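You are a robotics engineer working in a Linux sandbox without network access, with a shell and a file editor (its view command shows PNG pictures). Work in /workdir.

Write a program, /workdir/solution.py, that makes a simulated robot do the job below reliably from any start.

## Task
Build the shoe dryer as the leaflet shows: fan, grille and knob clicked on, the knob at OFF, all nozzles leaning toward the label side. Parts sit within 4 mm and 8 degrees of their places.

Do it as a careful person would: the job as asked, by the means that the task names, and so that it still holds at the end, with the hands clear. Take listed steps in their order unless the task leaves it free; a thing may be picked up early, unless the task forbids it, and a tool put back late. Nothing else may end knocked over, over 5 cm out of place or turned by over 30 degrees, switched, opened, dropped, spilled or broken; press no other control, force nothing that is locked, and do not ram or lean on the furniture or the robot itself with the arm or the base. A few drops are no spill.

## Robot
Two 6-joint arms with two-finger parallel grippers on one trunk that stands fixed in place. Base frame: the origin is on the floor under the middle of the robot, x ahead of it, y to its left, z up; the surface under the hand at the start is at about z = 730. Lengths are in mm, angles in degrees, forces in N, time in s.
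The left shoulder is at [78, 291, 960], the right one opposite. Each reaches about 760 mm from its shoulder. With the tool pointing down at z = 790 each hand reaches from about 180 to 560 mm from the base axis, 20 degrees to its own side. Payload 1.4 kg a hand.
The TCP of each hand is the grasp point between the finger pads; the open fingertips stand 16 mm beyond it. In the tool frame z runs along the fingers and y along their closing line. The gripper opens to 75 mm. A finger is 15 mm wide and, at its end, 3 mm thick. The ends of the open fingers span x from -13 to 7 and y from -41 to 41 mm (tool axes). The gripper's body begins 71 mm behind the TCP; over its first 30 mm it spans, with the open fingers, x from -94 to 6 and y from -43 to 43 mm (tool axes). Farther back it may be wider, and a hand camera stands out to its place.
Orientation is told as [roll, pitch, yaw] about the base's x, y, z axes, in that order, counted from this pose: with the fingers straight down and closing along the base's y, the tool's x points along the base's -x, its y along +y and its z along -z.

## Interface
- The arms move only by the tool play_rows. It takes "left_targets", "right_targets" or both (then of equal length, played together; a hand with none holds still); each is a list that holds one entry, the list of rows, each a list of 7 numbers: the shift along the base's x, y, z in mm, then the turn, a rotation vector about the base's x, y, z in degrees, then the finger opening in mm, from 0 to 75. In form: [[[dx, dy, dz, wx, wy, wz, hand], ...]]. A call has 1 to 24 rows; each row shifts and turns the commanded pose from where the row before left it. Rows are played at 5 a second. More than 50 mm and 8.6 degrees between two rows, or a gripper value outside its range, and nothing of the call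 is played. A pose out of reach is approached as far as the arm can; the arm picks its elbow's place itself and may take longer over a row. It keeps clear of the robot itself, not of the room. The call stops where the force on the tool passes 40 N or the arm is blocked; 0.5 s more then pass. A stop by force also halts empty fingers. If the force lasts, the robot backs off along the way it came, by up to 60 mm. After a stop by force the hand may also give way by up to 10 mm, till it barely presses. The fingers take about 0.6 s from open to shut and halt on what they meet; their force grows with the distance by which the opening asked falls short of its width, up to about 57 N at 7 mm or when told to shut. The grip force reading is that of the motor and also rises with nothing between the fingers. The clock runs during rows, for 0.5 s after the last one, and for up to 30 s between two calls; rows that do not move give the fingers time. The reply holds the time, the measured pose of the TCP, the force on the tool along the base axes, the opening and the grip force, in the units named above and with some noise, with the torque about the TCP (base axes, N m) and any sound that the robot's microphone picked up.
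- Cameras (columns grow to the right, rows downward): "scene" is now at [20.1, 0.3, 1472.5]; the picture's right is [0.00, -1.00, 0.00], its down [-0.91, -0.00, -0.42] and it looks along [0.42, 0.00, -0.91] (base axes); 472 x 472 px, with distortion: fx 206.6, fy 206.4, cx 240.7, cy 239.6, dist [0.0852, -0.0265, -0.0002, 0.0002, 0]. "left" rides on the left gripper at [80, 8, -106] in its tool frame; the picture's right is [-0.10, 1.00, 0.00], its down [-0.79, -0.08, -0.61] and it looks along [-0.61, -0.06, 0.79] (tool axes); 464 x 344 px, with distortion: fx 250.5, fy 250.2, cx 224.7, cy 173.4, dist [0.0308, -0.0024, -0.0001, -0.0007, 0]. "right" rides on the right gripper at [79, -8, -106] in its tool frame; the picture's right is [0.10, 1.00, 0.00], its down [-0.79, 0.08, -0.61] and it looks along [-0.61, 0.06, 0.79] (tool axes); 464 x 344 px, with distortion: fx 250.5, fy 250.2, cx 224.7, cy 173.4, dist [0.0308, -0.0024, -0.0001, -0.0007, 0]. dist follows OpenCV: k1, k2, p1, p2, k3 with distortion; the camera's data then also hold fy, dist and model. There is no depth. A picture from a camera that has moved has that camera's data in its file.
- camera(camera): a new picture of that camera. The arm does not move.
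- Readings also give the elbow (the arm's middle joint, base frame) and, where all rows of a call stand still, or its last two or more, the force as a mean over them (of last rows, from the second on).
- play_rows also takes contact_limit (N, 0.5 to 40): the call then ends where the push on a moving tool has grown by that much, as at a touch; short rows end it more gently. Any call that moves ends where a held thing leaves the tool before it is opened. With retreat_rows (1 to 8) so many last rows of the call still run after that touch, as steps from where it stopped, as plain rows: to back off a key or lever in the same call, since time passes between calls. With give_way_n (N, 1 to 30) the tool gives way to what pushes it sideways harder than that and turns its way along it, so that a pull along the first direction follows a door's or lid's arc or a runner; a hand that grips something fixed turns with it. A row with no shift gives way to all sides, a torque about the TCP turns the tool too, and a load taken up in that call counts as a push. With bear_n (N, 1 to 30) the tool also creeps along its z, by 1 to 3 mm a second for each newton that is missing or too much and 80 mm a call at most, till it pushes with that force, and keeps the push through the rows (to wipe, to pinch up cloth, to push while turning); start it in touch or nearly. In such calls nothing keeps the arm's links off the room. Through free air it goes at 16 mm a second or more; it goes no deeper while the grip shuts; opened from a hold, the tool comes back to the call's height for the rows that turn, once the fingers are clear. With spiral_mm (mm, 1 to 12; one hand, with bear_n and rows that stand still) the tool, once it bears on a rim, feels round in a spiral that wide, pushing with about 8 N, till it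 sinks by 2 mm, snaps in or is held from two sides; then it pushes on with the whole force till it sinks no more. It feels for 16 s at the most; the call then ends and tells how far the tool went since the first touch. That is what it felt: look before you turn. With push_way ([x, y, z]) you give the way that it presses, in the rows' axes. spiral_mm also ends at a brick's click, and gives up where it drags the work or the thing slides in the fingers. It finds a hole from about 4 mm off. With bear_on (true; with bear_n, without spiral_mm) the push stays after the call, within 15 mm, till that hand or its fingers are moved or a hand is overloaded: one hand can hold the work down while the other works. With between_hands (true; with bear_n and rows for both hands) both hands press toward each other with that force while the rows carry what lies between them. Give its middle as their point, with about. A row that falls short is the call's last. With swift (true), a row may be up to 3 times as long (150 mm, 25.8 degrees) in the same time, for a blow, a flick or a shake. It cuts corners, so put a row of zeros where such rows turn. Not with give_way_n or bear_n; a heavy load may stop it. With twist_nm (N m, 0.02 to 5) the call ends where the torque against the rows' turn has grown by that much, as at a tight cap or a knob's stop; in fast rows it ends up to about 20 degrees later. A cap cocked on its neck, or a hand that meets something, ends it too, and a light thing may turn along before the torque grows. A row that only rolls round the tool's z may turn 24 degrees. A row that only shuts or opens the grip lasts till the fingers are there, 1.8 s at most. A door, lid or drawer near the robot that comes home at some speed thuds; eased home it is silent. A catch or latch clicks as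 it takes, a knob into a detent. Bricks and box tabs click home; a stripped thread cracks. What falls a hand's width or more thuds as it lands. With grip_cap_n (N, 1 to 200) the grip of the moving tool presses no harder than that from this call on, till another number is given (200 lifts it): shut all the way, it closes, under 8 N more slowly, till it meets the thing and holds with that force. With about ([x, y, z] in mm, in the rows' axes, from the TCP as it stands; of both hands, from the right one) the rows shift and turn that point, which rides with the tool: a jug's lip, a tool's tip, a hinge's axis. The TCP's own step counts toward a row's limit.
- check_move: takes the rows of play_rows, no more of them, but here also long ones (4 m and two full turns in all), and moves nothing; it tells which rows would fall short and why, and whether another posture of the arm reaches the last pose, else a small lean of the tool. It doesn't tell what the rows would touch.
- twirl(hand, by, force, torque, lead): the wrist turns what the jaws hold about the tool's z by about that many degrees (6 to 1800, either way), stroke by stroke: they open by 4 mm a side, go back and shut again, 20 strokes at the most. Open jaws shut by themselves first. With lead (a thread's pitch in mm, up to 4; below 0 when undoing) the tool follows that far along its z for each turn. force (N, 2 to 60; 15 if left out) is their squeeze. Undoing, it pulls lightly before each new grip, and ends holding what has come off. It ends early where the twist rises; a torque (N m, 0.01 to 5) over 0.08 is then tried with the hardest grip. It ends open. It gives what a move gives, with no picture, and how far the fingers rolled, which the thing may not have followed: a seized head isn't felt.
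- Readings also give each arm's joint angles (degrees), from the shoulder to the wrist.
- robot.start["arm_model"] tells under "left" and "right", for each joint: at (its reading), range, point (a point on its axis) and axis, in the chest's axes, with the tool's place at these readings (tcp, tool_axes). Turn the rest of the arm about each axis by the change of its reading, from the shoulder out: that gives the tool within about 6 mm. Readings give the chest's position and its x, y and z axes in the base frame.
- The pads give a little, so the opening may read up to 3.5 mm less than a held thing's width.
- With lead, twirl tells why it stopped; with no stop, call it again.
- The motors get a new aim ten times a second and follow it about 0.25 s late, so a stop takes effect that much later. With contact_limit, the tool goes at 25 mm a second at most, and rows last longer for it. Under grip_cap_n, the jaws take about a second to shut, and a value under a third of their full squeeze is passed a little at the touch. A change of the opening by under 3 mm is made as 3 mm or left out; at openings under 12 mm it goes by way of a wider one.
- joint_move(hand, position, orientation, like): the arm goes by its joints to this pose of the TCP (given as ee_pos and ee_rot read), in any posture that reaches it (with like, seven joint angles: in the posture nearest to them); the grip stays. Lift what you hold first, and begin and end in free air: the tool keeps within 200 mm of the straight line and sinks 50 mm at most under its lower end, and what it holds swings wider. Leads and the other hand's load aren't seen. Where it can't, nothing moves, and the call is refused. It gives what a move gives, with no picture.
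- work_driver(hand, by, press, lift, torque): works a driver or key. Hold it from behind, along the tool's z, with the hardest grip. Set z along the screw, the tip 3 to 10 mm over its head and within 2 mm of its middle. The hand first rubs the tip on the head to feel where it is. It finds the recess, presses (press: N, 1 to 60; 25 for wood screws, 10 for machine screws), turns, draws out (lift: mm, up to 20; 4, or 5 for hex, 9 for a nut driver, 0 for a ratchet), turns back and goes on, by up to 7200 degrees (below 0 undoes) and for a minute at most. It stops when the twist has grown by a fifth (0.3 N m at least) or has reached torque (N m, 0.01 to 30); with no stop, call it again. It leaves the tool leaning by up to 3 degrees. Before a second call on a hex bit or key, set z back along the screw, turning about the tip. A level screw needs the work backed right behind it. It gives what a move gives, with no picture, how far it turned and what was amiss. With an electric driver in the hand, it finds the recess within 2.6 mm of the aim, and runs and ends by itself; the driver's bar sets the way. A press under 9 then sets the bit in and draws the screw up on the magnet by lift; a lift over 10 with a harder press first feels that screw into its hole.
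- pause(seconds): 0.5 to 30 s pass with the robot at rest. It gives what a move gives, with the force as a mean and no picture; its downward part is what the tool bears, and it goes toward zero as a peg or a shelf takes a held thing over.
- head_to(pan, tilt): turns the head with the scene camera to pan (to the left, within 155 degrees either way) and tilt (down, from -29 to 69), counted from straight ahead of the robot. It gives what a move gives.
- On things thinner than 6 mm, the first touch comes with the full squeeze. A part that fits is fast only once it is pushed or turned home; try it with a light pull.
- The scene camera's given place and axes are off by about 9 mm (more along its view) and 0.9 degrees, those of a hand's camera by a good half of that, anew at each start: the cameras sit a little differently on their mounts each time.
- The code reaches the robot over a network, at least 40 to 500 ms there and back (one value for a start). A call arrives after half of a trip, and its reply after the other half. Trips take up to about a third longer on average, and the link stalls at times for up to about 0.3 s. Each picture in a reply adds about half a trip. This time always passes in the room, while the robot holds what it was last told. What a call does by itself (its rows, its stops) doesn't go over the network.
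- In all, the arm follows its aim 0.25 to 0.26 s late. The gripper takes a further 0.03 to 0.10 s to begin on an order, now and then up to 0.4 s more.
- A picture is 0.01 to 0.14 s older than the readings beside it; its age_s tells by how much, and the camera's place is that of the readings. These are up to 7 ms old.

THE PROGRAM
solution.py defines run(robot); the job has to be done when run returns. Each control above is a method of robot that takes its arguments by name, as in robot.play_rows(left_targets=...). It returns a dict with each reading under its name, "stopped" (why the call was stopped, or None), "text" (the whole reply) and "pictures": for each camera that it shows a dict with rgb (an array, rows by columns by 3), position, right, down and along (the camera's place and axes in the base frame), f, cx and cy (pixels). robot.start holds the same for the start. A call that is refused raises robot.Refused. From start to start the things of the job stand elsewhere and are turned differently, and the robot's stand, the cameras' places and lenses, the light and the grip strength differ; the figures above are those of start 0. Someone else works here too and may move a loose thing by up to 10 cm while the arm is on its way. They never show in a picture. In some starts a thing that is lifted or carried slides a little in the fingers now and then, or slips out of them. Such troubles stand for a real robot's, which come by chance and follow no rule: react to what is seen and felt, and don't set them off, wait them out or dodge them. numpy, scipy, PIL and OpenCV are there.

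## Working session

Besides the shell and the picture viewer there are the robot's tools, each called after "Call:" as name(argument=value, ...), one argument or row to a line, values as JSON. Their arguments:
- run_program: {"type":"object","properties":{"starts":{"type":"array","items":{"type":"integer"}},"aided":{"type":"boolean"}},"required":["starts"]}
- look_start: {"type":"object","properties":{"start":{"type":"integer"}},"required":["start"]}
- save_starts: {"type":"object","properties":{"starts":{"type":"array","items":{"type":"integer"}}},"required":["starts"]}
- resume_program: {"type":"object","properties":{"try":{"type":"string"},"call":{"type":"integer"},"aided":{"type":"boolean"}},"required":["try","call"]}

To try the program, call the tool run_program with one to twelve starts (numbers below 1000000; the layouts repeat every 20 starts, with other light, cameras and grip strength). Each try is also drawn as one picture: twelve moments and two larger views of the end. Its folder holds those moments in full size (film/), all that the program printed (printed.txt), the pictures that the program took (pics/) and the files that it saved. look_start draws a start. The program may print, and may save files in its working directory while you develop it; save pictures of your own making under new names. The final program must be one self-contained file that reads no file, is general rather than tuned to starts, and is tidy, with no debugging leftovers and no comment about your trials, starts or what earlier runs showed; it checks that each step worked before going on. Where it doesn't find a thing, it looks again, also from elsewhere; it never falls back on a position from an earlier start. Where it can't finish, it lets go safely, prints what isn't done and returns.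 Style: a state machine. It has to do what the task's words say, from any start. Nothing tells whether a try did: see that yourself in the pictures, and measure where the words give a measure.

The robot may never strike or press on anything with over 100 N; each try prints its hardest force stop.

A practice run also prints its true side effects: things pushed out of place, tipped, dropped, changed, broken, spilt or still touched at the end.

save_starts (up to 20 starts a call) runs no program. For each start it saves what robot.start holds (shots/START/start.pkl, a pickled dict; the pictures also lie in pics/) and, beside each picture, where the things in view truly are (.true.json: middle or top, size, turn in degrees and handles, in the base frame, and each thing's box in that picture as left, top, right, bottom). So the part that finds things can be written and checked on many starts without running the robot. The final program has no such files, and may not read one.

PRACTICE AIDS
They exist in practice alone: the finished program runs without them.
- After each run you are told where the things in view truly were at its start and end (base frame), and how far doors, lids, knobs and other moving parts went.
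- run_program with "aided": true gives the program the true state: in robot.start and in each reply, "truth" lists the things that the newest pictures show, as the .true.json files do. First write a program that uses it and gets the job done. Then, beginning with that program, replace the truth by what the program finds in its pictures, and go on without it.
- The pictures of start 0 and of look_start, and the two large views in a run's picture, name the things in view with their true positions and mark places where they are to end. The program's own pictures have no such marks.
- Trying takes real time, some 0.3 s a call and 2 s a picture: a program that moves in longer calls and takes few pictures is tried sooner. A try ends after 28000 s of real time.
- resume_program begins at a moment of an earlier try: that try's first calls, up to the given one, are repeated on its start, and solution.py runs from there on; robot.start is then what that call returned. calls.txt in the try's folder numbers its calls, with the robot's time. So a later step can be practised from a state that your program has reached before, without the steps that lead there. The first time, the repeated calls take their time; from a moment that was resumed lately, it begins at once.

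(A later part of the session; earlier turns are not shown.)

Call:
run_program(
  starts=[104,105,106,107,108,109,110],
)

```text
start 104: the program ran to its end; ended at 1380 s after 1016 calls; force stops 0; side effects: none; picture: runs/059_start104/film.png
truly, at the start (base frame, mm): white dryer base middle [492.0, -34.0, 775.0], turned -89.0 degrees; blue air filter middle [337.0, -1.0, 747.0], turned -89.0 degrees; short air tube middle [556.0, 345.0, 777.0], turned -137.0 degrees; small orange nozzle middle [355.0, 119.0, 771.0], turned -169.0 degrees; short air tube middle [574.0, -243.0, 777.0], turned 126.0 degrees; small orange nozzle middle [454.0, -254.0, 771.0], turned -165.0 degrees; long air tube middle [555.0, 222.0, 805.0], turned 140.0 degrees; large orange nozzle middle [453.0, 267.0, 780.0], turned 18.0 degrees; long air tube middle [296.0, -339.0, 805.0], turned 90.0 degrees; large orange nozzle middle [425.0, -418.0, 780.0], turned 151.0 degrees; black fan rotor middle [280.0, 64.0, 754.0], turned -75.0 degrees; grey fan grille middle [271.0, -90.0, 748.0], turned 40.0 degrees; black timer knob middle [306.0, -221.0, 748.0], turned -72.0 degrees; brown work board middle [437.0, -34.0, 744.0], turned -89.0 degrees
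truly, at the end (base frame, mm): white dryer base middle [493.0, -34.0, 775.0], turned -89.0 degrees; blue air filter middle [455.0, -2.0, 807.0], turned -124.0 degrees; short air tube middle [451.0, 73.0, 821.0], turned 90.0 degrees; small orange nozzle middle [440.0, 72.0, 876.0], turned -89.0 degrees; short air tube middle [454.0, -143.0, 821.0], turned 91.0 degrees; small orange nozzle middle [444.0, -143.0, 876.0], turned -89.0 degrees; long air tube middle [537.0, 21.0, 849.0], turned 92.0 degrees; large orange nozzle middle [520.0, 20.0, 940.0], turned -89.0 degrees; long air tube middle [537.0, -88.0, 849.0], turned 90.0 degrees; large orange nozzle middle [521.0, -89.0, 940.0], turned -90.0 degrees; grey fan grille middle [454.0, -2.0, 810.0], turned 90.0 degrees; black timer knob middle [451.0, -78.0, 809.0], turned -89.0 degrees

start 105: the program ran to its end; ended at 1447 s after 1056 calls; force stops 0; side effects: none; picture: runs/059_start105/film.png
truly, at the start (base frame, mm): white dryer base middle [542.0, -41.0, 775.0], turned -88.0 degrees; blue air filter middle [329.0, 222.0, 747.0], turned 20.0 degrees; short air tube middle [604.0, 289.0, 777.0], turned -33.0 degrees; small orange nozzle middle [496.0, 244.0, 771.0], turned 103.0 degrees; short air tube middle [578.0, -232.0, 777.0], turned -107.0 degrees; small orange nozzle middle [498.0, -306.0, 753.0], turned 0.0 degrees; long air tube middle [658.0, 207.0, 795.0], turned -74.0 degrees; large orange nozzle middle [435.0, 372.0, 780.0], turned -105.0 degrees; long air tube middle [367.0, -391.0, 805.0], turned 66.0 degrees; large orange nozzle middle [505.0, -403.0, 780.0], turned -144.0 degrees; black fan rotor middle [502.0, 180.0, 754.0], turned 134.0 degrees; grey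 fan grille middle [389.0, -98.0, 749.0], turned -88.0 degrees; black timer knob middle [429.0, -187.0, 748.0], turned -117.0 degrees; brown work board middle [487.0, -43.0, 744.0], turned -88.0 degrees
truly, at the end (base frame, mm): white dryer base middle [542.0, -41.0, 775.0], turned -88.0 degrees; blue air filter middle [504.0, -11.0, 807.0], turned -10.0 degrees; short air tube middle [500.0, 65.0, 821.0], turned -88.0 degrees; small orange nozzle middle [490.0, 65.0, 876.0], turned -88.0 degrees; short air tube middle [506.0, -151.0, 821.0], turned -88.0 degrees; small orange nozzle middle [495.0, -151.0, 876.0], turned -88.0 degrees; long air tube middle [587.0, 15.0, 849.0], turned -89.0 degrees; large orange nozzle middle [570.0, 13.0, 940.0], turned -87.0 degrees; long air tube middle [588.0, -95.0, 849.0], turned 90.0 degrees; large orange nozzle middle [571.0, -96.0, 940.0], turned -88.0 degrees; grey fan grille middle [503.0, -10.0, 810.0], turned -92.0 degrees; black timer knob middle [501.0, -86.0, 809.0], turned -88.0 degrees

start 106: the program ran to its end; ended at 1723 s after 1215 calls; force stops 0; side effects: none; picture: runs/059_start106/film.png
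truly, at the start (base frame, mm): white dryer base middle [500.0, 74.0, 775.0], turned -92.0 degrees; blue air filter middle [475.0, 296.0, 747.0], turned 138.0 degrees; short air tube middle [551.0, 454.0, 777.0], turned 0.0 degrees; small orange nozzle middle [380.0, 344.0, 771.0], turned 3.0 degrees; short air tube middle [612.0, -292.0, 767.0], turned -31.0 degrees; small orange nozzle middle [477.0, -125.0, 771.0], turned 111.0 degrees; long air tube middle [520.0, 388.0, 805.0], turned 1.0 degrees; large orange nozzle middle [383.0, 472.0, 780.0], turned -25.0 degrees; long air tube middle [533.0, -336.0, 805.0], turned 20.0 degrees; large orange nozzle middle [371.0, -303.0, 780.0], turned 129.0 degrees; black fan rotor middle [457.0, 463.0, 754.0], turned -126.0 degrees; grey fan grille middle [343.0, 27.0, 749.0], turned -92.0 degrees; black timer knob middle [264.0, -34.0, 743.0], turned -108.0 degrees; brown work board middle [445.0, 75.0, 744.0], turned -92.0 degrees
truly, at the end (base frame, mm): white dryer base middle [500.0, 74.0, 775.0], turned -92.0 degrees; blue air filter middle [462.0, 107.0, 807.0], turned 109.0 degrees; short air tube middle [464.0, 184.0, 821.0], turned -92.0 degrees; small orange nozzle middle [454.0, 185.0, 876.0], turned -92.0 degrees; short air tube middle [456.0, -33.0, 821.0], turned 87.0 degrees; small orange nozzle middle [446.0, -33.0, 876.0], turned -92.0 degrees; long air tube middle [546.0, 128.0, 849.0], turned -91.0 degrees; large orange nozzle middle [529.0, 128.0, 940.0], turned -92.0 degrees; long air tube middle [543.0, 18.0, 849.0], turned 90.0 degrees; large orange nozzle middle [526.0, 19.0, 940.0], turned -91.0 degrees; grey fan grille middle [463.0, 107.0, 810.0], turned -33.0 degrees; black timer knob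 middle [456.0, 31.0, 809.0], turned -92.0 degrees

start 107: the program ran to its end; ended at 1379 s after 1058 calls; force stops 0; side effects: none; picture: runs/059_start107/film.png
truly, at the start (base frame, mm): white dryer base middle [536.0, -71.0, 775.0], turned -90.0 degrees; blue air filter middle [351.0, -40.0, 747.0], turned 93.0 degrees; short air tube middle [640.0, 218.0, 777.0], turned -103.0 degrees; small orange nozzle middle [416.0, 137.0, 771.0], turned 86.0 degrees; short air tube middle [633.0, -330.0, 777.0], turned 117.0 degrees; small orange nozzle middle [437.0, -302.0, 775.0], turned -90.0 degrees; long air tube middle [585.0, 174.0, 805.0], turned 116.0 degrees; large orange nozzle middle [406.0, 224.0, 755.0], turned -104.0 degrees; long air tube middle [523.0, -345.0, 805.0], turned -23.0 degrees; large orange nozzle middle [494.0, -496.0, 780.0], turned -32.0 degrees; black fan rotor middle [413.0, 332.0, 754.0], turned 136.0 degrees; grey fan grille middle [323.0, -122.0, 749.0], turned 140.0 degrees; black timer knob middle [377.0, -286.0, 748.0], turned 157.0 degrees; brown work board middle [481.0, -71.0, 744.0], turned -90.0 degrees
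truly, at the end (base frame, mm): white dryer base middle [536.0, -71.0, 775.0], turned -90.0 degrees; blue air filter middle [499.0, -40.0, 807.0], turned -27.0 degrees; short air tube middle [497.0, 36.0, 821.0], turned -90.0 degrees; small orange nozzle middle [487.0, 36.0, 876.0], turned -90.0 degrees; short air tube middle [497.0, -179.0, 821.0], turned 89.0 degrees; small orange nozzle middle [487.0, -179.0, 876.0], turned -90.0 degrees; long air tube middle [580.0, -16.0, 849.0], turned 89.0 degrees; large orange nozzle middle [564.0, -15.0, 940.0], turned -90.0 degrees; long air tube middle [581.0, -127.0, 849.0], turned -86.0 degrees; large orange nozzle middle [564.0, -127.0, 940.0], turned -90.0 degrees; grey fan grille middle [498.0, -40.0, 810.0], turned 138.0 degrees; black timer knob middle [494.0, -116.0, 809.0], turned -89.0 degrees

start 108: the program ran to its end; ended at 1955 s after 1480 calls; force stops 0; side effects: none; picture: runs/059_start108/film.png
truly, at the start (base frame, mm): white dryer base middle [546.0, -88.0, 775.0], turned -2.0 degrees; blue air filter middle [337.0, 104.0, 747.0], turned -119.0 degrees; short air tube middle [618.0, 182.0, 777.0], turned 126.0 degrees; small orange nozzle middle [407.0, 139.0, 771.0], turned 93.0 degrees; short air tube middle [636.0, -281.0, 777.0], turned -56.0 degrees; small orange nozzle middle [416.0, -287.0, 771.0], turned 110.0 degrees; long air tube middle [672.0, 298.0, 795.0], turned -54.0 degrees; large orange nozzle middle [447.0, 251.0, 780.0], turned -144.0 degrees; long air tube middle [353.0, -377.0, 805.0], turned -98.0 degrees; large orange nozzle middle [479.0, -372.0, 780.0], turned -125.0 degrees; black fan rotor middle [446.0, 364.0, 754.0], turned 133.0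 degrees; grey fan grille middle [320.0, -112.0, 749.0], turned 78.0 degrees; black timer knob middle [368.0, -208.0, 748.0], turned -162.0 degrees; brown work board middle [485.0, -52.0, 744.0], turned -91.0 degrees
truly, at the end (base frame, mm): white dryer base middle [546.0, -88.0, 775.0], turned -2.0 degrees; blue air filter middle [514.0, -124.0, 807.0], turned -161.0 degrees; short air tube middle [437.0, -122.0, 821.0], turned 174.0 degrees; small orange nozzle middle [436.0, -132.0, 876.0], turned -2.0 degrees; short air tube middle [653.0, -131.0, 821.0], turned 1.0 degrees; small orange nozzle middle [652.0, -142.0, 876.0], turned -2.0 degrees; long air tube middle [493.0, -40.0, 849.0], turned 178.0 degrees; large orange nozzle middle [493.0, -57.0, 940.0], turned -2.0 degrees; long air tube middle [604.0, -45.0, 849.0], turned -2.0 degrees; large orange nozzle middle [603.0, -62.0, 940.0], turned 0.0 degrees; grey fan grille middle [513.0, -124.0, 810.0], turned 4.0 degrees; black timer knob middle [589.0, -131.0, 809.0], turned 6.0 degrees
INSERT: the base is not where it was
PICK: the hand met something
Not done: the knob has clicked on, but looks askew.

start 109: the program ran to its end; ended at 1610 s after 1019 calls; force stops 0; side effects: none; picture: runs/059_start109/film.png
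truly, at the start (base frame, mm): white dryer base middle [535.0, 20.0, 775.0], turned -90.0 degrees; blue air filter middle [393.0, -132.0, 747.0], turned -28.0 degrees; short air tube middle [550.0, 335.0, 777.0], turned 111.0 degrees; small orange nozzle middle [532.0, 252.0, 771.0], turned 141.0 degrees; short air tube middle [702.0, -270.0, 743.0], turned -82.0 degrees; small orange nozzle middle [481.0, -173.0, 771.0], turned -76.0 degrees; long air tube middle [661.0, 352.0, 795.0], turned -129.0 degrees; large orange nozzle middle [425.0, 325.0, 784.0], turned -180.0 degrees; long air tube middle [371.0, -378.0, 805.0], turned 98.0 degrees; large orange nozzle middle [510.0, -262.0, 780.0], turned -19.0 degrees; black fan rotor middle [346.0, 383.0, 754.0], turned 44.0 degrees; grey fan grille middle [380.0, -32.0, 749.0], turned -90.0 degrees; black timer knob middle [323.0, -140.0, 748.0], turned 35.0 degrees; brown work board middle [480.0, 20.0, 744.0], turned -90.0 degrees
truly, at the end (base frame, mm): white dryer base middle [535.0, 20.0, 775.0], turned -90.0 degrees; blue air filter middle [498.0, 52.0, 807.0], turned -8.0 degrees; short air tube middle [496.0, 129.0, 821.0], turned 91.0 degrees; small orange nozzle middle [485.0, 129.0, 876.0], turned -90.0 degrees; short air tube middle [494.0, -88.0, 821.0], turned -89.0 degrees; small orange nozzle middle [484.0, -87.0, 876.0], turned -90.0 degrees; long air tube middle [581.0, 74.0, 849.0], turned -94.0 degrees; large orange nozzle middle [564.0, 73.0, 940.0], turned -90.0 degrees; long air tube middle [580.0, -36.0, 849.0], turned 91.0 degrees; large orange nozzle middle [563.0, -35.0, 940.0], turned -90.0 degrees; grey fan grille middle [497.0, 52.0, 810.0], turned -81.0 degrees; black timer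 knob middle [493.0, -24.0, 809.0], turned -90.0 degrees

start 110: the program ran to its end; ended at 2278 s after 1389 calls; force stops 0; side effects: none; picture: runs/059_start110/film.png
truly, at the start (base frame, mm): white dryer base middle [485.0, -30.0, 775.0], turned -90.0 degrees; blue air filter middle [304.0, 143.0, 747.0], turned 126.0 degrees; short air tube middle [515.0, 224.0, 777.0], turned 49.0 degrees; small orange nozzle middle [378.0, 155.0, 771.0], turned 151.0 degrees; short air tube middle [642.0, -343.0, 746.0], turned -179.0 degrees; small orange nozzle middle [308.0, -266.0, 771.0], turned -147.0 degrees; long air tube middle [543.0, 336.0, 805.0], turned 12.0 degrees; large orange nozzle middle [451.0, 340.0, 780.0], turned 153.0 degrees; long air tube middle [470.0, -297.0, 805.0], turned -169.0 degrees; large orange nozzle middle [345.0, -540.0, 752.0], turned -118.0 degrees; black fan rotor middle [334.0, 47.0, 754.0], turned -134.0 degrees; grey fan grille middle [289.0, -64.0, 749.0], turned 115.0 degrees; black timer knob middle [282.0, -149.0, 748.0], turned 121.0 degrees; brown work board middle [430.0, -30.0, 744.0], turned -90.0 degrees
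truly, at the end (base frame, mm): white dryer base middle [486.0, -30.0, 775.0], turned -90.0 degrees; blue air filter middle [448.0, 2.0, 807.0], turned 97.0 degrees; short air tube middle [446.0, 78.0, 821.0], turned -91.0 degrees; small orange nozzle middle [437.0, 78.0, 876.0], turned -91.0 degrees; short air tube middle [446.0, -138.0, 821.0], turned 91.0 degrees; small orange nozzle middle [435.0, -139.0, 876.0], turned -89.0 degrees; long air tube middle [531.0, 24.0, 849.0], turned 91.0 degrees; large orange nozzle middle [514.0, 26.0, 940.0], turned -92.0 degrees; long air tube middle [530.0, -85.0, 849.0], turned -88.0 degrees; large orange nozzle middle [513.0, -84.0, 940.0], turned -90.0 degrees; grey fan grille middle [448.0, 2.0, 810.0], turned 93.0 degrees; black timer knob middle [443.0, -74.0, 809.0], turned -88.0 degrees
PUT_DOWN: the large nozzle is not where it was
PICK: the large nozzle is not where it was
```

```bash
cd /workdir; wc -l src/*
```

```text
   187 src/a_geometry.py
   133 src/b_mesh.py
   124 src/c_fixtures.py
   291 src/d_vision.py
   221 src/e_rig.py
   281 src/f_parts.py
   182 src/g_world.py
   265 src/h_arm.py
   260 src/i_eyes.py
   201 src/i_find.py
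   187 src/j_plan.py
   279 src/k_hands.py
   288 src/l_job.py
   145 src/z_dev.py
  3044 total
```

```bash
cd /workdir && cat src/k_hands.py
```

```text
# ---------------------------------------------------------------- handling parts

# Where to aim in successive tries, in mm along the camera's view and across it.
SEARCH_PATTERN = [(0, 0), (1.7, 0), (-1.7, 0), (0, 1.6), (0, -1.6)]
# For the grille: the heading of its low side from the camera's view, and how far it is set off that way.
HOOKS = [(0, 1.8), (180, 1.8), (90, 1.8), (270, 1.8), (0, 2.8), (180, 2.8), (45, 1.0), (225, 1.0)]
HOOK_TILT = 6.5
# How far a part may have moved in the fingers, along and about the tool's axes.
STEADY = (0.45, 0.25, 0.45, 0.8, 1.3, 0.8)
JOLTED = (1.5, 0.4, 1.5, 2, 5, 2)


class Hands:
    """Picks parts up, puts them down and fits them."""

    def __init__(self, world, arms, eyes):
        self.world, self.rig, self.arms, self.eyes = world, world.rig, arms, eyes

    def _sight(self, arm, part, *doubt):
        picture, axis = self.eyes.shoot(arm.side), part.T[:3, 2]
        self.eyes.learn(picture)
        if self.eyes.refit(picture, part, *doubt) is False:
            self.world.refuted.append((part.kind, part.T))
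            part.lose()
            raise Setback(f"the {part.kind.name} is not where it was")
        if part.T[:3, 2] @ axis < 0:
            raise Setback(f"the {part.kind.name} lies the other way round")
        return picture

    def pick(self, part, leg):
        arm = self.arms[leg.side]
        part.T = leg.source
        arm.set_opening(leg.width + leg.gap, grip_cap_n=float(leg.squeeze))
        arm.travel(part.T @ leg.grip @ BACK_OFF)
        tilt = 5 if part.kind.nearest_rest(part.T)[1] > 3 else 1.5
        spin = 10 if part.kind in (SHORT_TUBE, LONG_TUBE) else 4
        self.eyes.miss_parts(self._sight(arm, part, 3, 3, 1.2, tilt, tilt, spin))
        if part.T is None or any(other.T is None and other.last_seen is not None for other in self.world.parts):
            raise Setback("something has been moved")
        grip = part.kind.spun_like(part.T, leg.source, True) @ leg.grip
        try:
            arm.creep(grip @ pose(p=(0, 0, -34)), grip[:3, 2], within=1.5)
            arm.creep(grip @ pose(p=(0, 0, -1)), grip[:3, 2], stride=8, touch=4)
            self._sight(arm, part, 1.5, 1.5, 0.8, 1, 1, 0.4 * spin)
            print('    before', step_between(arm.tool, grip).round(1), file=LOG)  # DEV
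            arm.set_opening(0, rows=6)
            print('    width', arm.width, round(leg.width, 1), step_between(arm.tool, grip).round(1), file=LOG)  # DEV
            if abs(arm.width + 1 - leg.width) > 4:
                part.lose()
                raise Setback(f"the fingers did not close on the {part.kind.name}")
        except Setback:
            arm.set_opening(leg.width + leg.gap, rows=4)
            arm.retreat(arm.tool @ BACK_OFF, stride=10)
            raise
        T = inv(arm.tool) @ part.T
        middle = move(inv(arm.tool) @ part.kind.spun_like(part.T, leg.source, True) @ leg.grip, (0, 0, 9))
        arm.held = Hold(arm.side, part, shifted(T, -middle * [0, 1, 0]), arm.width, leg.gap)
        rolls = abs(part.T[2, 2]) < 0.85 or leg.gap < PICK_GAP
        part.T = None
        arm.creep(shifted(arm.tool, LIFT * UP), UP, stride=7, within=3)
        self.check_hold(arm, 1.2, 0.4, 1.2, 2.5, 3, 2.5, spin=8.0 * rolls)
        arm.held.first = arm.held.T

    def check_hold(self, arm, *doubt, spin=0.0):
        """Makes sure by feel and sight that the part is still in the hand; returns the picture."""
        hold = arm.held
        if arm.width < 0.5 * hold.width:
            self._lose(arm)
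            raise Setback(f"the {hold.part.kind.name} has slipped out")
        picture = self.eyes.see_hold(arm, *doubt, spin=spin)
        if picture is None:
            self.abandon(arm)
            raise Setback(f"the {hold.part.kind.name} cannot be made out in the fingers")
        return picture

    def _lose(self, arm):
        hold, arm.held = arm.held, None
        hold.part.last_seen = move(arm.tool @ hold.T, hold.part.kind.centre)
        hold.part.last_seen[2] = self.world.ground(hold.part.last_seen[None])[0] + 10
        arm.set_opening(hold.width + 1 + RELEASE_GAP, rows=4)

    def abandon(self, arm):
        """Lowers a part that is badly held onto a free spot of the board till it touches, and lets go."""
        hold, world = arm.held, self.world
        centre, tilted = move(hold.T, hold.part.kind.centre), pose(arm.tool[:3, :3])
        spots = free_spots(world, world.solids(), 20) + (hold.part.kind.radius + LIFT) * UP
        tools = (pose(p=spots)[:, None] @ SPINS @ tilted @ pose(p=-centre)).reshape(-1, 4, 4)
        room = np.minimum(*(self.rig.reach(arm.side, shifted(tools, -drop * UP))[1] for drop in (0, hold.part.kind.radius + LIFT)))
        tools = tools[room > 3]
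        gaps = world.clearance(arm.side, shifted(tools, -LIFT * UP), arm.width, world.solids(["board"]), hold.spheres())
        for tool in tools[np.argsort(-gaps)][:8]:
            with contextlib.suppress(NoWay):
                arm.travel(tool)
                break
        arm.creep(shifted(arm.tool, -220 * UP), touch=220, within=3)
        self._lose(arm)
        arm.retreat(shifted(arm.tool @ BACK_OFF, LIFT * UP))

    def _within_reach(self, arm, goal):
        """Refuses a tool pose that the arm cannot take freely with its present grip."""
        gap = self.world.clearance(arm.side, goal[None], arm.width + RELEASE_GAP, self.world.solids())[0]
        if self.rig.reach(arm.side, goal)[1] < 0.5 or gap < -2.5:
            raise Setback("the part has shifted too far in the fingers")

    def release(self, arm, gap=RELEASE_GAP):
        """Lets go and backs off; the part is then taken to lie where it was held."""
        hold, tool = arm.held, arm.tool
        hold.part.T, arm.held = tool @ hold.T, None
        arm.set_opening(hold.width + 1 + gap, rows=4)
        arm.retreat(tool @ BACK_OFF)
        return hold.part

    def put_down(self, arm, target):
        """Sets the held part down on the board; a nozzle that is to stand comes down on its heel."""
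        hold = arm.held
        top_heavy = hold.part.kind.colour == "orange" and target[2, 2] > 0.99
        target = target @ pose(rx(-2.5 * top_heavy))
        arm.travel(shifted(target, LIFT * UP) @ inv(hold.T))
        self.eyes.learn(self.check_hold(arm, *STEADY), more=[self._held_screen(arm)])
        goal, point = hold.part.kind.spun_like(target, arm.tool @ hold.T) @ inv(hold.T), move(hold.T, hold.part.kind.centre)
        self._within_reach(arm, goal)
        arm.creep(shifted(goal, 9 * UP), point=point, within=1.5)
        plunge = Plunge(arm, goal, point)
        plunge.steer(6)
        plunge.sink(4)
        if top_heavy:
            self._settle(arm, plunge)
        else:
            plunge.push(1.5)
        part = self.release(arm, hold.gap)
        part.T = self.world.grounded(part.kind, part.kind.nearest_rest(part.T)[0])
        self._sight(arm, part, 3, 3, 1.5, 4, 4, 4)

    @staticmethod
    def _settle(arm, plunge):
        """Lets a top-heavy part come to stand flat, by sliding loosened fingers some way down it."""
        plunge.push(3)
        touch, load = plunge.height, 3
        arm.set_opening(0, rows=4, grip_cap_n=1.5)
        print('      loosened', arm.width, arm.reply[arm.side + '_finger_force'], plunge.offset.round(1), file=LOG)  # DEV
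        while load < 16 and plunge.height > touch - 4 - load / 3:
            before = plunge.height
            if plunge.order(before - 2, -load * UP):
                break
            load += 1.5 * (plunge.height > before - 1)
        plunge.push(1)
        arm.held.T = inv(arm.tool) @ shifted(arm.tool @ arm.held.T, (touch - plunge.height) * UP)

    def _held_screen(self, arm):
        return arm.held.part.kind.meshes[0], inv(self.rig.mount[arm.side]) @ arm.held.T

    def _seen_goal(self, arm, seat, twin, picture):
        """The tool's pose at which the held part is home, as one picture of its hand shows the seat."""
        base, screen, back = self.rig.place("base"), self._held_screen(arm), inv(picture.T)
        views = [(picture, back, [screen, *self.eyes.screens(picture, ["base", "board"])], 0.01)]
        fit = Fit(views, FIXTURES["base"].meshes, base, spread_in_room(base, seat.T[:3, 3], 2, 2, 2, 0.7, 0.7, 0.7))
        print('    seen', fit.count, round(fit.quality, 2), step_between(base @ seat.T, fit.T @ seat.T).round(1), file=LOG)  # DEV
        base = fit.T if fit.quality > 0.45 and fit.count > 30 else base
        home = base @ seat.T @ twin
        items = []  # DEV
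        if seat.kind.colour == "orange":
            tube, mouth = seat.under.part, move(home, SPIGOT * UP)
            upright, views = base @ tube.fitted, [(picture, back, [screen, *self.eyes.screens(picture, [tube])], 0.01)]
            fit = Fit(views, tube.kind.meshes, upright, spread_in_room(upright, tube.kind.centre, 1.2, 1.2, 0.6, 1, 1, 1))
            print('    tube', fit.count, round(fit.quality, 2), (move(fit.T @ inv(upright), mouth) - mouth).round(1), file=LOG)  # DEV
            items = [(tube.kind.meshes, back @ fit.T)]  # DEV
            if fit.quality > 0.4:
                home = shifted(home, move(fit.T @ inv(upright), mouth) - mouth)
        show(picture, [(seat.kind.meshes, screen[1]), (FIXTURES["base"].meshes, back @ base), *items], 'hover')  # DEV
        return seat.kind.spun_like(home, arm.tool @ arm.held.T) @ inv(arm.held.T)

    def _hover(self, arm, seat, twin):
        """Brings the held part over its seat, seeing both anew on the way; returns the tool's pose at which it is home."""
        for _ in range(4):
            picture, point = self.check_hold(arm, *STEADY), arm.held.T[:3, 3]
            screen = self._held_screen(arm)
            if self.eyes.learn(picture, ["base"], [screen])["base"] is False and not self.eyes.refind_base(picture, [screen]):
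                raise Setback("the base is not where it was")
            print('    base', getattr(picture, 'notes', None), file=LOG)  # DEV
            self.eyes.miss_parts(picture, [screen], loose=False)
            if not seat.ready:
                raise Setback(f"the {seat.under.kind.name} has left its seat")
            goal = self._seen_goal(arm, seat, twin, picture)
            self._within_reach(arm, goal)
            offset = move(arm.tool, point) - move(goal, point)
            if norm(offset * LEVEL) < 7 and norm(step_between(goal, arm.tool)[3:]) < 4:
                break
            arm.creep(shifted(goal, max(offset[2] - 4, seat.depth + 10) * UP), point=point, within=2)
        return goal

    def _approach(self, arm, seat, twin, goal, entry, over):
        """Lowers the part, set to an entry pose beside its goal, till it touches. Some way over each catch, pictures correct its line."""
        point, first = arm.held.T[:3, 3], seat.catches[0] + over
        arm.creep(shifted(entry, max(first + 4, seat.depth + 7) * UP), point=point, stride=8, within=1.2)
        plunge, aside = Plunge(arm, entry, point), move(entry, point) - move(goal, point)
        for catch in seat.catches:
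            for _ in range(5):
                plunge.steer(catch + over)
                seen = self._seen_goal(arm, seat, twin, self.eyes.shoot(arm.side))
                plunge.shift_goal(move(seen, point) + aside - move(plunge.goal, point))
                print('    servo', plunge.offset.round(1), file=LOG)  # DEV
                if norm(plunge.offset * LEVEL) < 0.7:
                    break
        plunge.sink(seat.catches[-1] + over - 1.5)
        return plunge

    def _enter(self, arm, seat, twin, goal, aside):
        """Lowers the part straight into its seat; if it rests on the rim, stirs it, and turns an oval one to and fro."""
        plunge = self._approach(arm, seat, twin, goal, shifted(goal, aside), 4.5)
        plunge.push(3)
        plunge.push(5)
        for sideways in (0, 1.0, 1.4):
            if plunge.height > seat.inside and not plunge.clicked:
                plunge.centre()
                if sideways:
                    plunge.stir(sideways)
                plunge.push(5)
        for turn in (5, -10, 15, -20) if len(seat.kind.alike) < len(SPINS) else ():
            if seat.inside < plunge.height < seat.catches[-1] - 1.5 and norm(plunge.offset * LEVEL) < 3.5:
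                plunge.turn_goal(turn)
                plunge.push(7)
        return plunge

    @staticmethod
    def _tilted(arm, goal, way, offset):
        """The tool's pose at which a cap is set off along a way, with that side low."""
        middle = move(goal, arm.held.T[:3, 3])
        return pose(rotm(np.cross(UP, way) * HOOK_TILT), middle + offset * way) @ pose(p=-middle) @ goal

    def _hook(self, arm, seat, twin, goal, way, offset):
        """Tilts a cap, hooks its low side over the rim, draws it against the rim and levels it."""
        tilted = self._tilted(arm, goal, way, offset)
        plunge = self._approach(arm, seat, twin, goal, tilted, 7)
        goal = shifted(goal, (plunge.goal - tilted)[:3, 3])
        plunge.goal = shifted(plunge.goal, -offset * way)
        plunge.push(2, -3 * way)
        plunge.push(3, -4 * way)
        plunge.goal = shifted(goal, plunge.offset * LEVEL - plunge.trim)
        plunge.push(3, -2.5 * way)
        plunge.push(5)
        return plunge

    @staticmethod
    def _press_home(seat, plunge, slack):
        """Pushes on a part that has found its way in, and eases off; tells whether it has clicked, or else stays down within the slack."""
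        entered = plunge.height < seat.inside or plunge.clicked
        for load in () if not entered or seat.kind is FILTER else range(9, 34, 4) if seat.clicks else (8, 11, 14, 18):
            if plunge.clicked or plunge.push(load) or plunge.arm.force[2] > 33:
                break
            if not seat.clicks and load > 10 and plunge.height + 0.14 * (load - 5) < 1.5:
                break
        print('   pressed', plunge.offset.round(1), plunge.load, file=LOG)  # DEV
        plunge.ease()
        return plunge.clicked if seat.clicks else entered and plunge.height < min(slack, seat.inside + 1.4)

    def insert(self, arm, seat, target):
        """Fits the held part into its seat and lets go of it."""
        twin, slack = inv(self.rig.place("base") @ seat.T) @ target, 3.8
        arm.travel(shifted(target, (seat.depth + LIFT) * UP) @ inv(arm.held.T))
        goal = self._hover(arm, seat, twin)
        for first, second in HOOKS if seat.kind is GRILLE else SEARCH_PATTERN:
            view = rz(heading(goal[:3, :3] @ (arm.held.T - self.rig.mount[arm.side])[:3, 3]))
            if seat.kind is GRILLE:
                way = view @ rz(first)[:, 0]
                if self.rig.reach(arm.side, shifted(self._tilted(arm, goal, way, second), np.outer((0, 25), UP)))[1].min() < 0.5:
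                    continue
                plunge = self._hook(arm, seat, twin, goal, way, second)
            else:
                plunge = self._enter(arm, seat, twin, goal, view @ (first, second, 0))
            home = self._press_home(seat, plunge, slack)
            print('   try', (first, second), home, plunge.offset.round(1))  # DEV
            slack += 3.5 * (plunge.height < seat.inside)
            self.rig.loosen("base", 0.7)
            if home or not plunge.rise(seat.depth + (16 if seat.kind is GRILLE else 8)):
                seat.pressed, seat.clicked = True, seat.clicks and plunge.clicked
                return self.release(arm)
            goal = self._hover(arm, seat, twin)
        arm.creep(shifted(arm.tool, 15 * UP), UP, within=3)
        raise Setback(f"the {seat.kind.name} does not go in")
```

```bash
cd /workdir && cat src/i_eyes.py | sed -n 95,260p
```

```text
            part.T = with_line(fit.T, [picture])[0] if kind is KNOB else fit.T
        return there

    def see_hold(self, arm, *doubt, spin=0.0):
        """Fits the held part anew in a picture of its hand; returns that picture, or None if nothing fits.

        The doubt is along and about the tool's axes, the spin about the part's own. A part may also have
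        slid down between the pads, or swung; such a pose must be clearly the better one.
        """
        picture, hold = self.shoot(arm.side), arm.held
        kind, back, masked = hold.part.kind, inv(self.rig.mount[arm.side]), copy.copy(picture)
        own = picture.cover(back @ hold.T, [hull.verts for hull in kind.hulls], grow=4)
        masked.blind = picture.blind | (picture.cover(inv(picture.T) @ self.rig.place("base"), HOLES, grow=2) > own)
        for part in self.world.parts:
            if part.T is not None and not part.seat and norm(part.centre - picture.T[:3, 3]) < norm(move(back @ hold.T, kind.centre)):
                masked.blind |= picture.cover(inv(picture.T) @ part.T, [hull.verts for hull in part.kind.hulls], grow=4)
        views, pads, down = [(masked, back, (), 0.01)], move(inv(hold.T), (0, 0, 9)), -arm.tool[2, :3] * (1, 0, 1)
        sliding = np.r_[2.0 * down @ hold.T[:3, :3], 0, 0, 0]
        near = spread_in_room(hold.T, pads, *doubt) + spread(0, 0, 0, 0, 0, spin) + np.outer(sliding, sliding)
        fit_from = functools.partial(Fit, views, kind.meshes, rough=scant(masked, kind.meshes, back @ hold.T))
        fit = fit_from(hold.T, near)
        merit, count = fit.merit(kind.meshes[0])
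        log = [(round(float(merit)), round(float(count)))]  # DEV
        for enough, margin, slide, turn, tries in ((0.85, 0.06, 0, 1, 0), (0.6, 0.15, 2.5, 9, 24), (0.4, 0.2, 7, 32, 96)):
            if merit < enough * count:
                slid = shifted(hold.first if tries else hold.T, np.arange(0, 14, 2)[:, None] * down)
                wide = near + spread_in_room(hold.T, pads, slide, 0, slide, turn / 8, turn, turn / 8) + spread(0, 0, 0, 0, 0, turn / 2)
                starts = slid[self.rng.integers(5, size=tries)]
                starts = starts @ twist(self.rng.multivariate_normal(np.zeros(6), wide / 2, tries, method="eigh"))
                outlined = [inv(back) @ search_pose(masked, kind.meshes, back @ slid[2], wide, self.rng) for _ in range(tries // 24)]
                fits = [fit_from(start, wide, prior=slid[2] if tries else start) for start in (*slid, *starts, *outlined)]
                merits = np.array([other.merit(kind.meshes[0]) for other in fits])
                best = merits[:, 0].argmax()
                log.append((round(float(merits[best, 0])), round(float(merits[best, 1]))))  # DEV
                if merits[best, 0] > merit + 3 + margin * count:
                    fit, (merit, count) = fits[best], merits[best]
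        print('    hold', log, step_between(hold.T @ pose(p=pads), fit.T @ pose(p=pads)).round(1), round(fit.matches[0][2], 2), file=LOG)  # DEV
        if merit < 0.08 * count:
            show(picture, [(kind.meshes, back @ fit.T)], 'not held')  # DEV
            return None
        hold.T = fit.T
        if kind is KNOB:
            hold.T = inv(picture.T @ back) @ with_line(picture.T @ back @ fit.T, [picture])[0]
        return picture

    def miss_parts(self, picture, more=(), loose=True):
        """Loses the parts that a picture should show and does not.

        The fan cannot be told from its dark well, and a lost grille may be covering the filter.
        """
        held = [arm.held.part for arm in self.arms.values() if arm.held]
        covered = any(part.kind is GRILLE and part.T is None and part not in held for part in self.world.parts)
        hidden = (FAN, FILTER) if covered else (FAN,)
        for part in self.world.parts:
            if part.T is not None and (part.kind not in hidden if part.seat else loose):
                shown, share = coverage(picture, part.kind, part.T, [*self.screens(picture, [part]), *more])
                if shown > 0.6 and share < 0.3 or (part.seat and part.kind is FILTER and shown > 0.2 and share < 0.1):
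                    print('  gone', part.kind.name, picture.camera, round(shown, 2), round(share, 2))  # DEV
                    show(picture, [(part.kind.meshes, inv(picture.T) @ part.T)], 'gone')  # DEV
                    part.lose()

    def orient_knob(self, knob, pictures):
        """Finds which end of the knob bears the line, and where it points; if need be, with a look at each end."""
        ends = sorted((knob.T, knob.T @ pose(rx(180), KNOB.height * UP)), key=lambda T: -T[2, 2])
        for looked_at in (None, *(end for end in ends if end[2, 2] > -0.5)):
            for side in sorted(SIDE, key=lambda side: -SIDE[side] * knob.centre[1]) if looked_at is not None else ():
                self.arms[OTHER[side]].park()
                if self.arms[side].go_view(knob.centre, (200, 400), lambda _, cameras: norm(cameras[:, :3, 3] - knob.centre) / 10
                                           + angle_between(cameras[:, :3, 3] - knob.centre, looked_at[:3, 2]), (25, 88), [knob, "board"]):
                    pictures = [*pictures, self.shoot(side)]
                    self.learn(pictures[-1])
                    break
            knob.T, seen = with_line(ends[1], pictures)
            if seen:
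                return

    def refind_base(self, picture, more=()):
        """Seeks the base anywhere in a picture of the scene, or near its place in one of a hand; tells whether it was found."""
        state, doubt, anywhere = self.rig.state.copy(), self.rig.doubt.copy(), picture.camera == "scene"
        if anywhere:
            self.rig.put("base", search_base(picture, self.rig.level))
        else:
            self.rig.loosen("base", 6)
        self.world.carry_fitted()
        found = self.learn(picture, ["base"], more, 0.45 if anywhere else 0.65)["base"]
        if not found:
            self.rig.state, self.rig.doubt = state, doubt
            self.world.carry_fitted()
        return found

    def scan(self, targets, wanted=3):
        """Near pictures that show each target from several directions."""
        pictures, ways = [], [[] for _ in targets]

        def novelty(i, eyes):
            return np.min([*(angle_between(eyes - targets[i], way) for way in ways[i]), np.full(len(eyes), 50)], 0)

        def cost(postures, cameras):
            eyes, points = cameras[:, :3, 3], move(inv(cameras), targets)
            x, y = points[..., 0] / points[..., 2], points[..., 1] / points[..., 2]
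            worth = ((abs(x) < 0.65) & (abs(y + 0.28) < 0.25) & (points[..., 2] > 0)) * ramp(norm(points), 430, 230)
            gain = sum(worth[:, i] * novelty(i, eyes) * (1 + (i == index)) for i in range(len(targets)) if len(ways[i]) < wanted)
            return 0.05 * norm(postures - arm.joints) - gain

        for index in np.argsort(-targets[:, 1]):
            sides = sorted(SIDE, key=lambda side: -SIDE[side] * targets[index, 1])
            for _ in range(wanted):
                for arm in map(self.arms.get, sides if len(ways[index]) < wanted else ()):
                    self.arms[OTHER[arm.side]].park()
                    if arm.go_view(targets[index], (200, 420), cost, (38, 88), ["board"]):
                        picture = self.shoot(arm.side)
                        self.learn(picture)
                        self.miss_parts(picture)
                        pictures.append(picture)
                        eye = picture.T[:3, 3]
                        shown = picture.sees(picture.project(targets), 22) & (norm(targets - eye) < 400)
                        for i in np.flatnonzero(shown & ~behind_base(self.rig, eye, targets)):
                            ways[i] += [eye - targets[i]] * int(novelty(i, eye[None])[0] > 18)
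                        break
        return pictures

    def find_fixtures(self):
        """Finds the base, the board and the leaflet in a new picture of the scene camera."""
        picture = self.shoot("scene")
        middle = plan_points(self.rig.level + BASE_TOP)[40:150:2, 100:280:2].reshape(-1, 3)
        uv = picture.project(middle)
        colours = picture.sample(picture.image, uv[None])[0][picture.sees(uv)]
        picture.shade(np.median(colours[np.argsort(colours.min(1))[-len(colours) // 20:]], 0))
        self.rig.put("base", search_base(picture, self.rig.level))
        self.balance(picture)
        self.rig.put("board", search_board(picture, self.rig.level))
        self.rig.put("leaflet", search_leaflet(picture, self.rig.level))
        results = self.learn(picture, ("board", "base", "leaflet"))
        self.world.table = search_table(picture, self.rig.level, self.rig.place("board"))
        return picture, results

    def survey(self, side):
        """Pictures of the base and of this arm's half of the table, from postures that differ widely."""
        arm, pictures = self.arms[side], []
        base, board = self.rig.place("base")[:3, 3], self.rig.place("board")[:3, 3]
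        spots = [(-110, 60), (-90, 260), (-60, 440), (130, 420), (170, 200), (20, 250)]
        targets = [base + BASE_TOP * UP] * 3 + [board + [x, y * SIDE[side], 25] for x, y in spots]

        def cost(postures, cameras):
            novelty = [norm((postures - picture.joints) * [1, 1, 1, 1, 1, 0.6]) for picture in pictures]
            return norm(cameras[:, :3, 3] - target) / 6 + 0.1 * abs(postures[:, 5]) - np.min([*novelty, np.full(len(cameras), 55)], 0)

        for target in targets:
            if not arm.go_view(target, (220, 460), cost, (40, 88), skip=["base", "board"]):
                continue
            picture = self.shoot(side)
            if not pictures:
                self.balance(picture)
                if not self.rig.fit_mount(side, [picture], self.rng):
                    continue
                self.prepare(picture)
            self.learn(picture)
            pictures.append(picture)
        return pictures

    def review(self, pictures):
        """Goes through the survey's pictures once more, now that the estimates are close."""
        for picture in pictures:
            self.rig.last_joints = {side: np.full(6, 1e3) for side in SIDE}
            self.prepare(picture)
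            self.learn(picture, ("board", "base", "leaflet") if picture.camera == "scene" else ("base", "board"))
```

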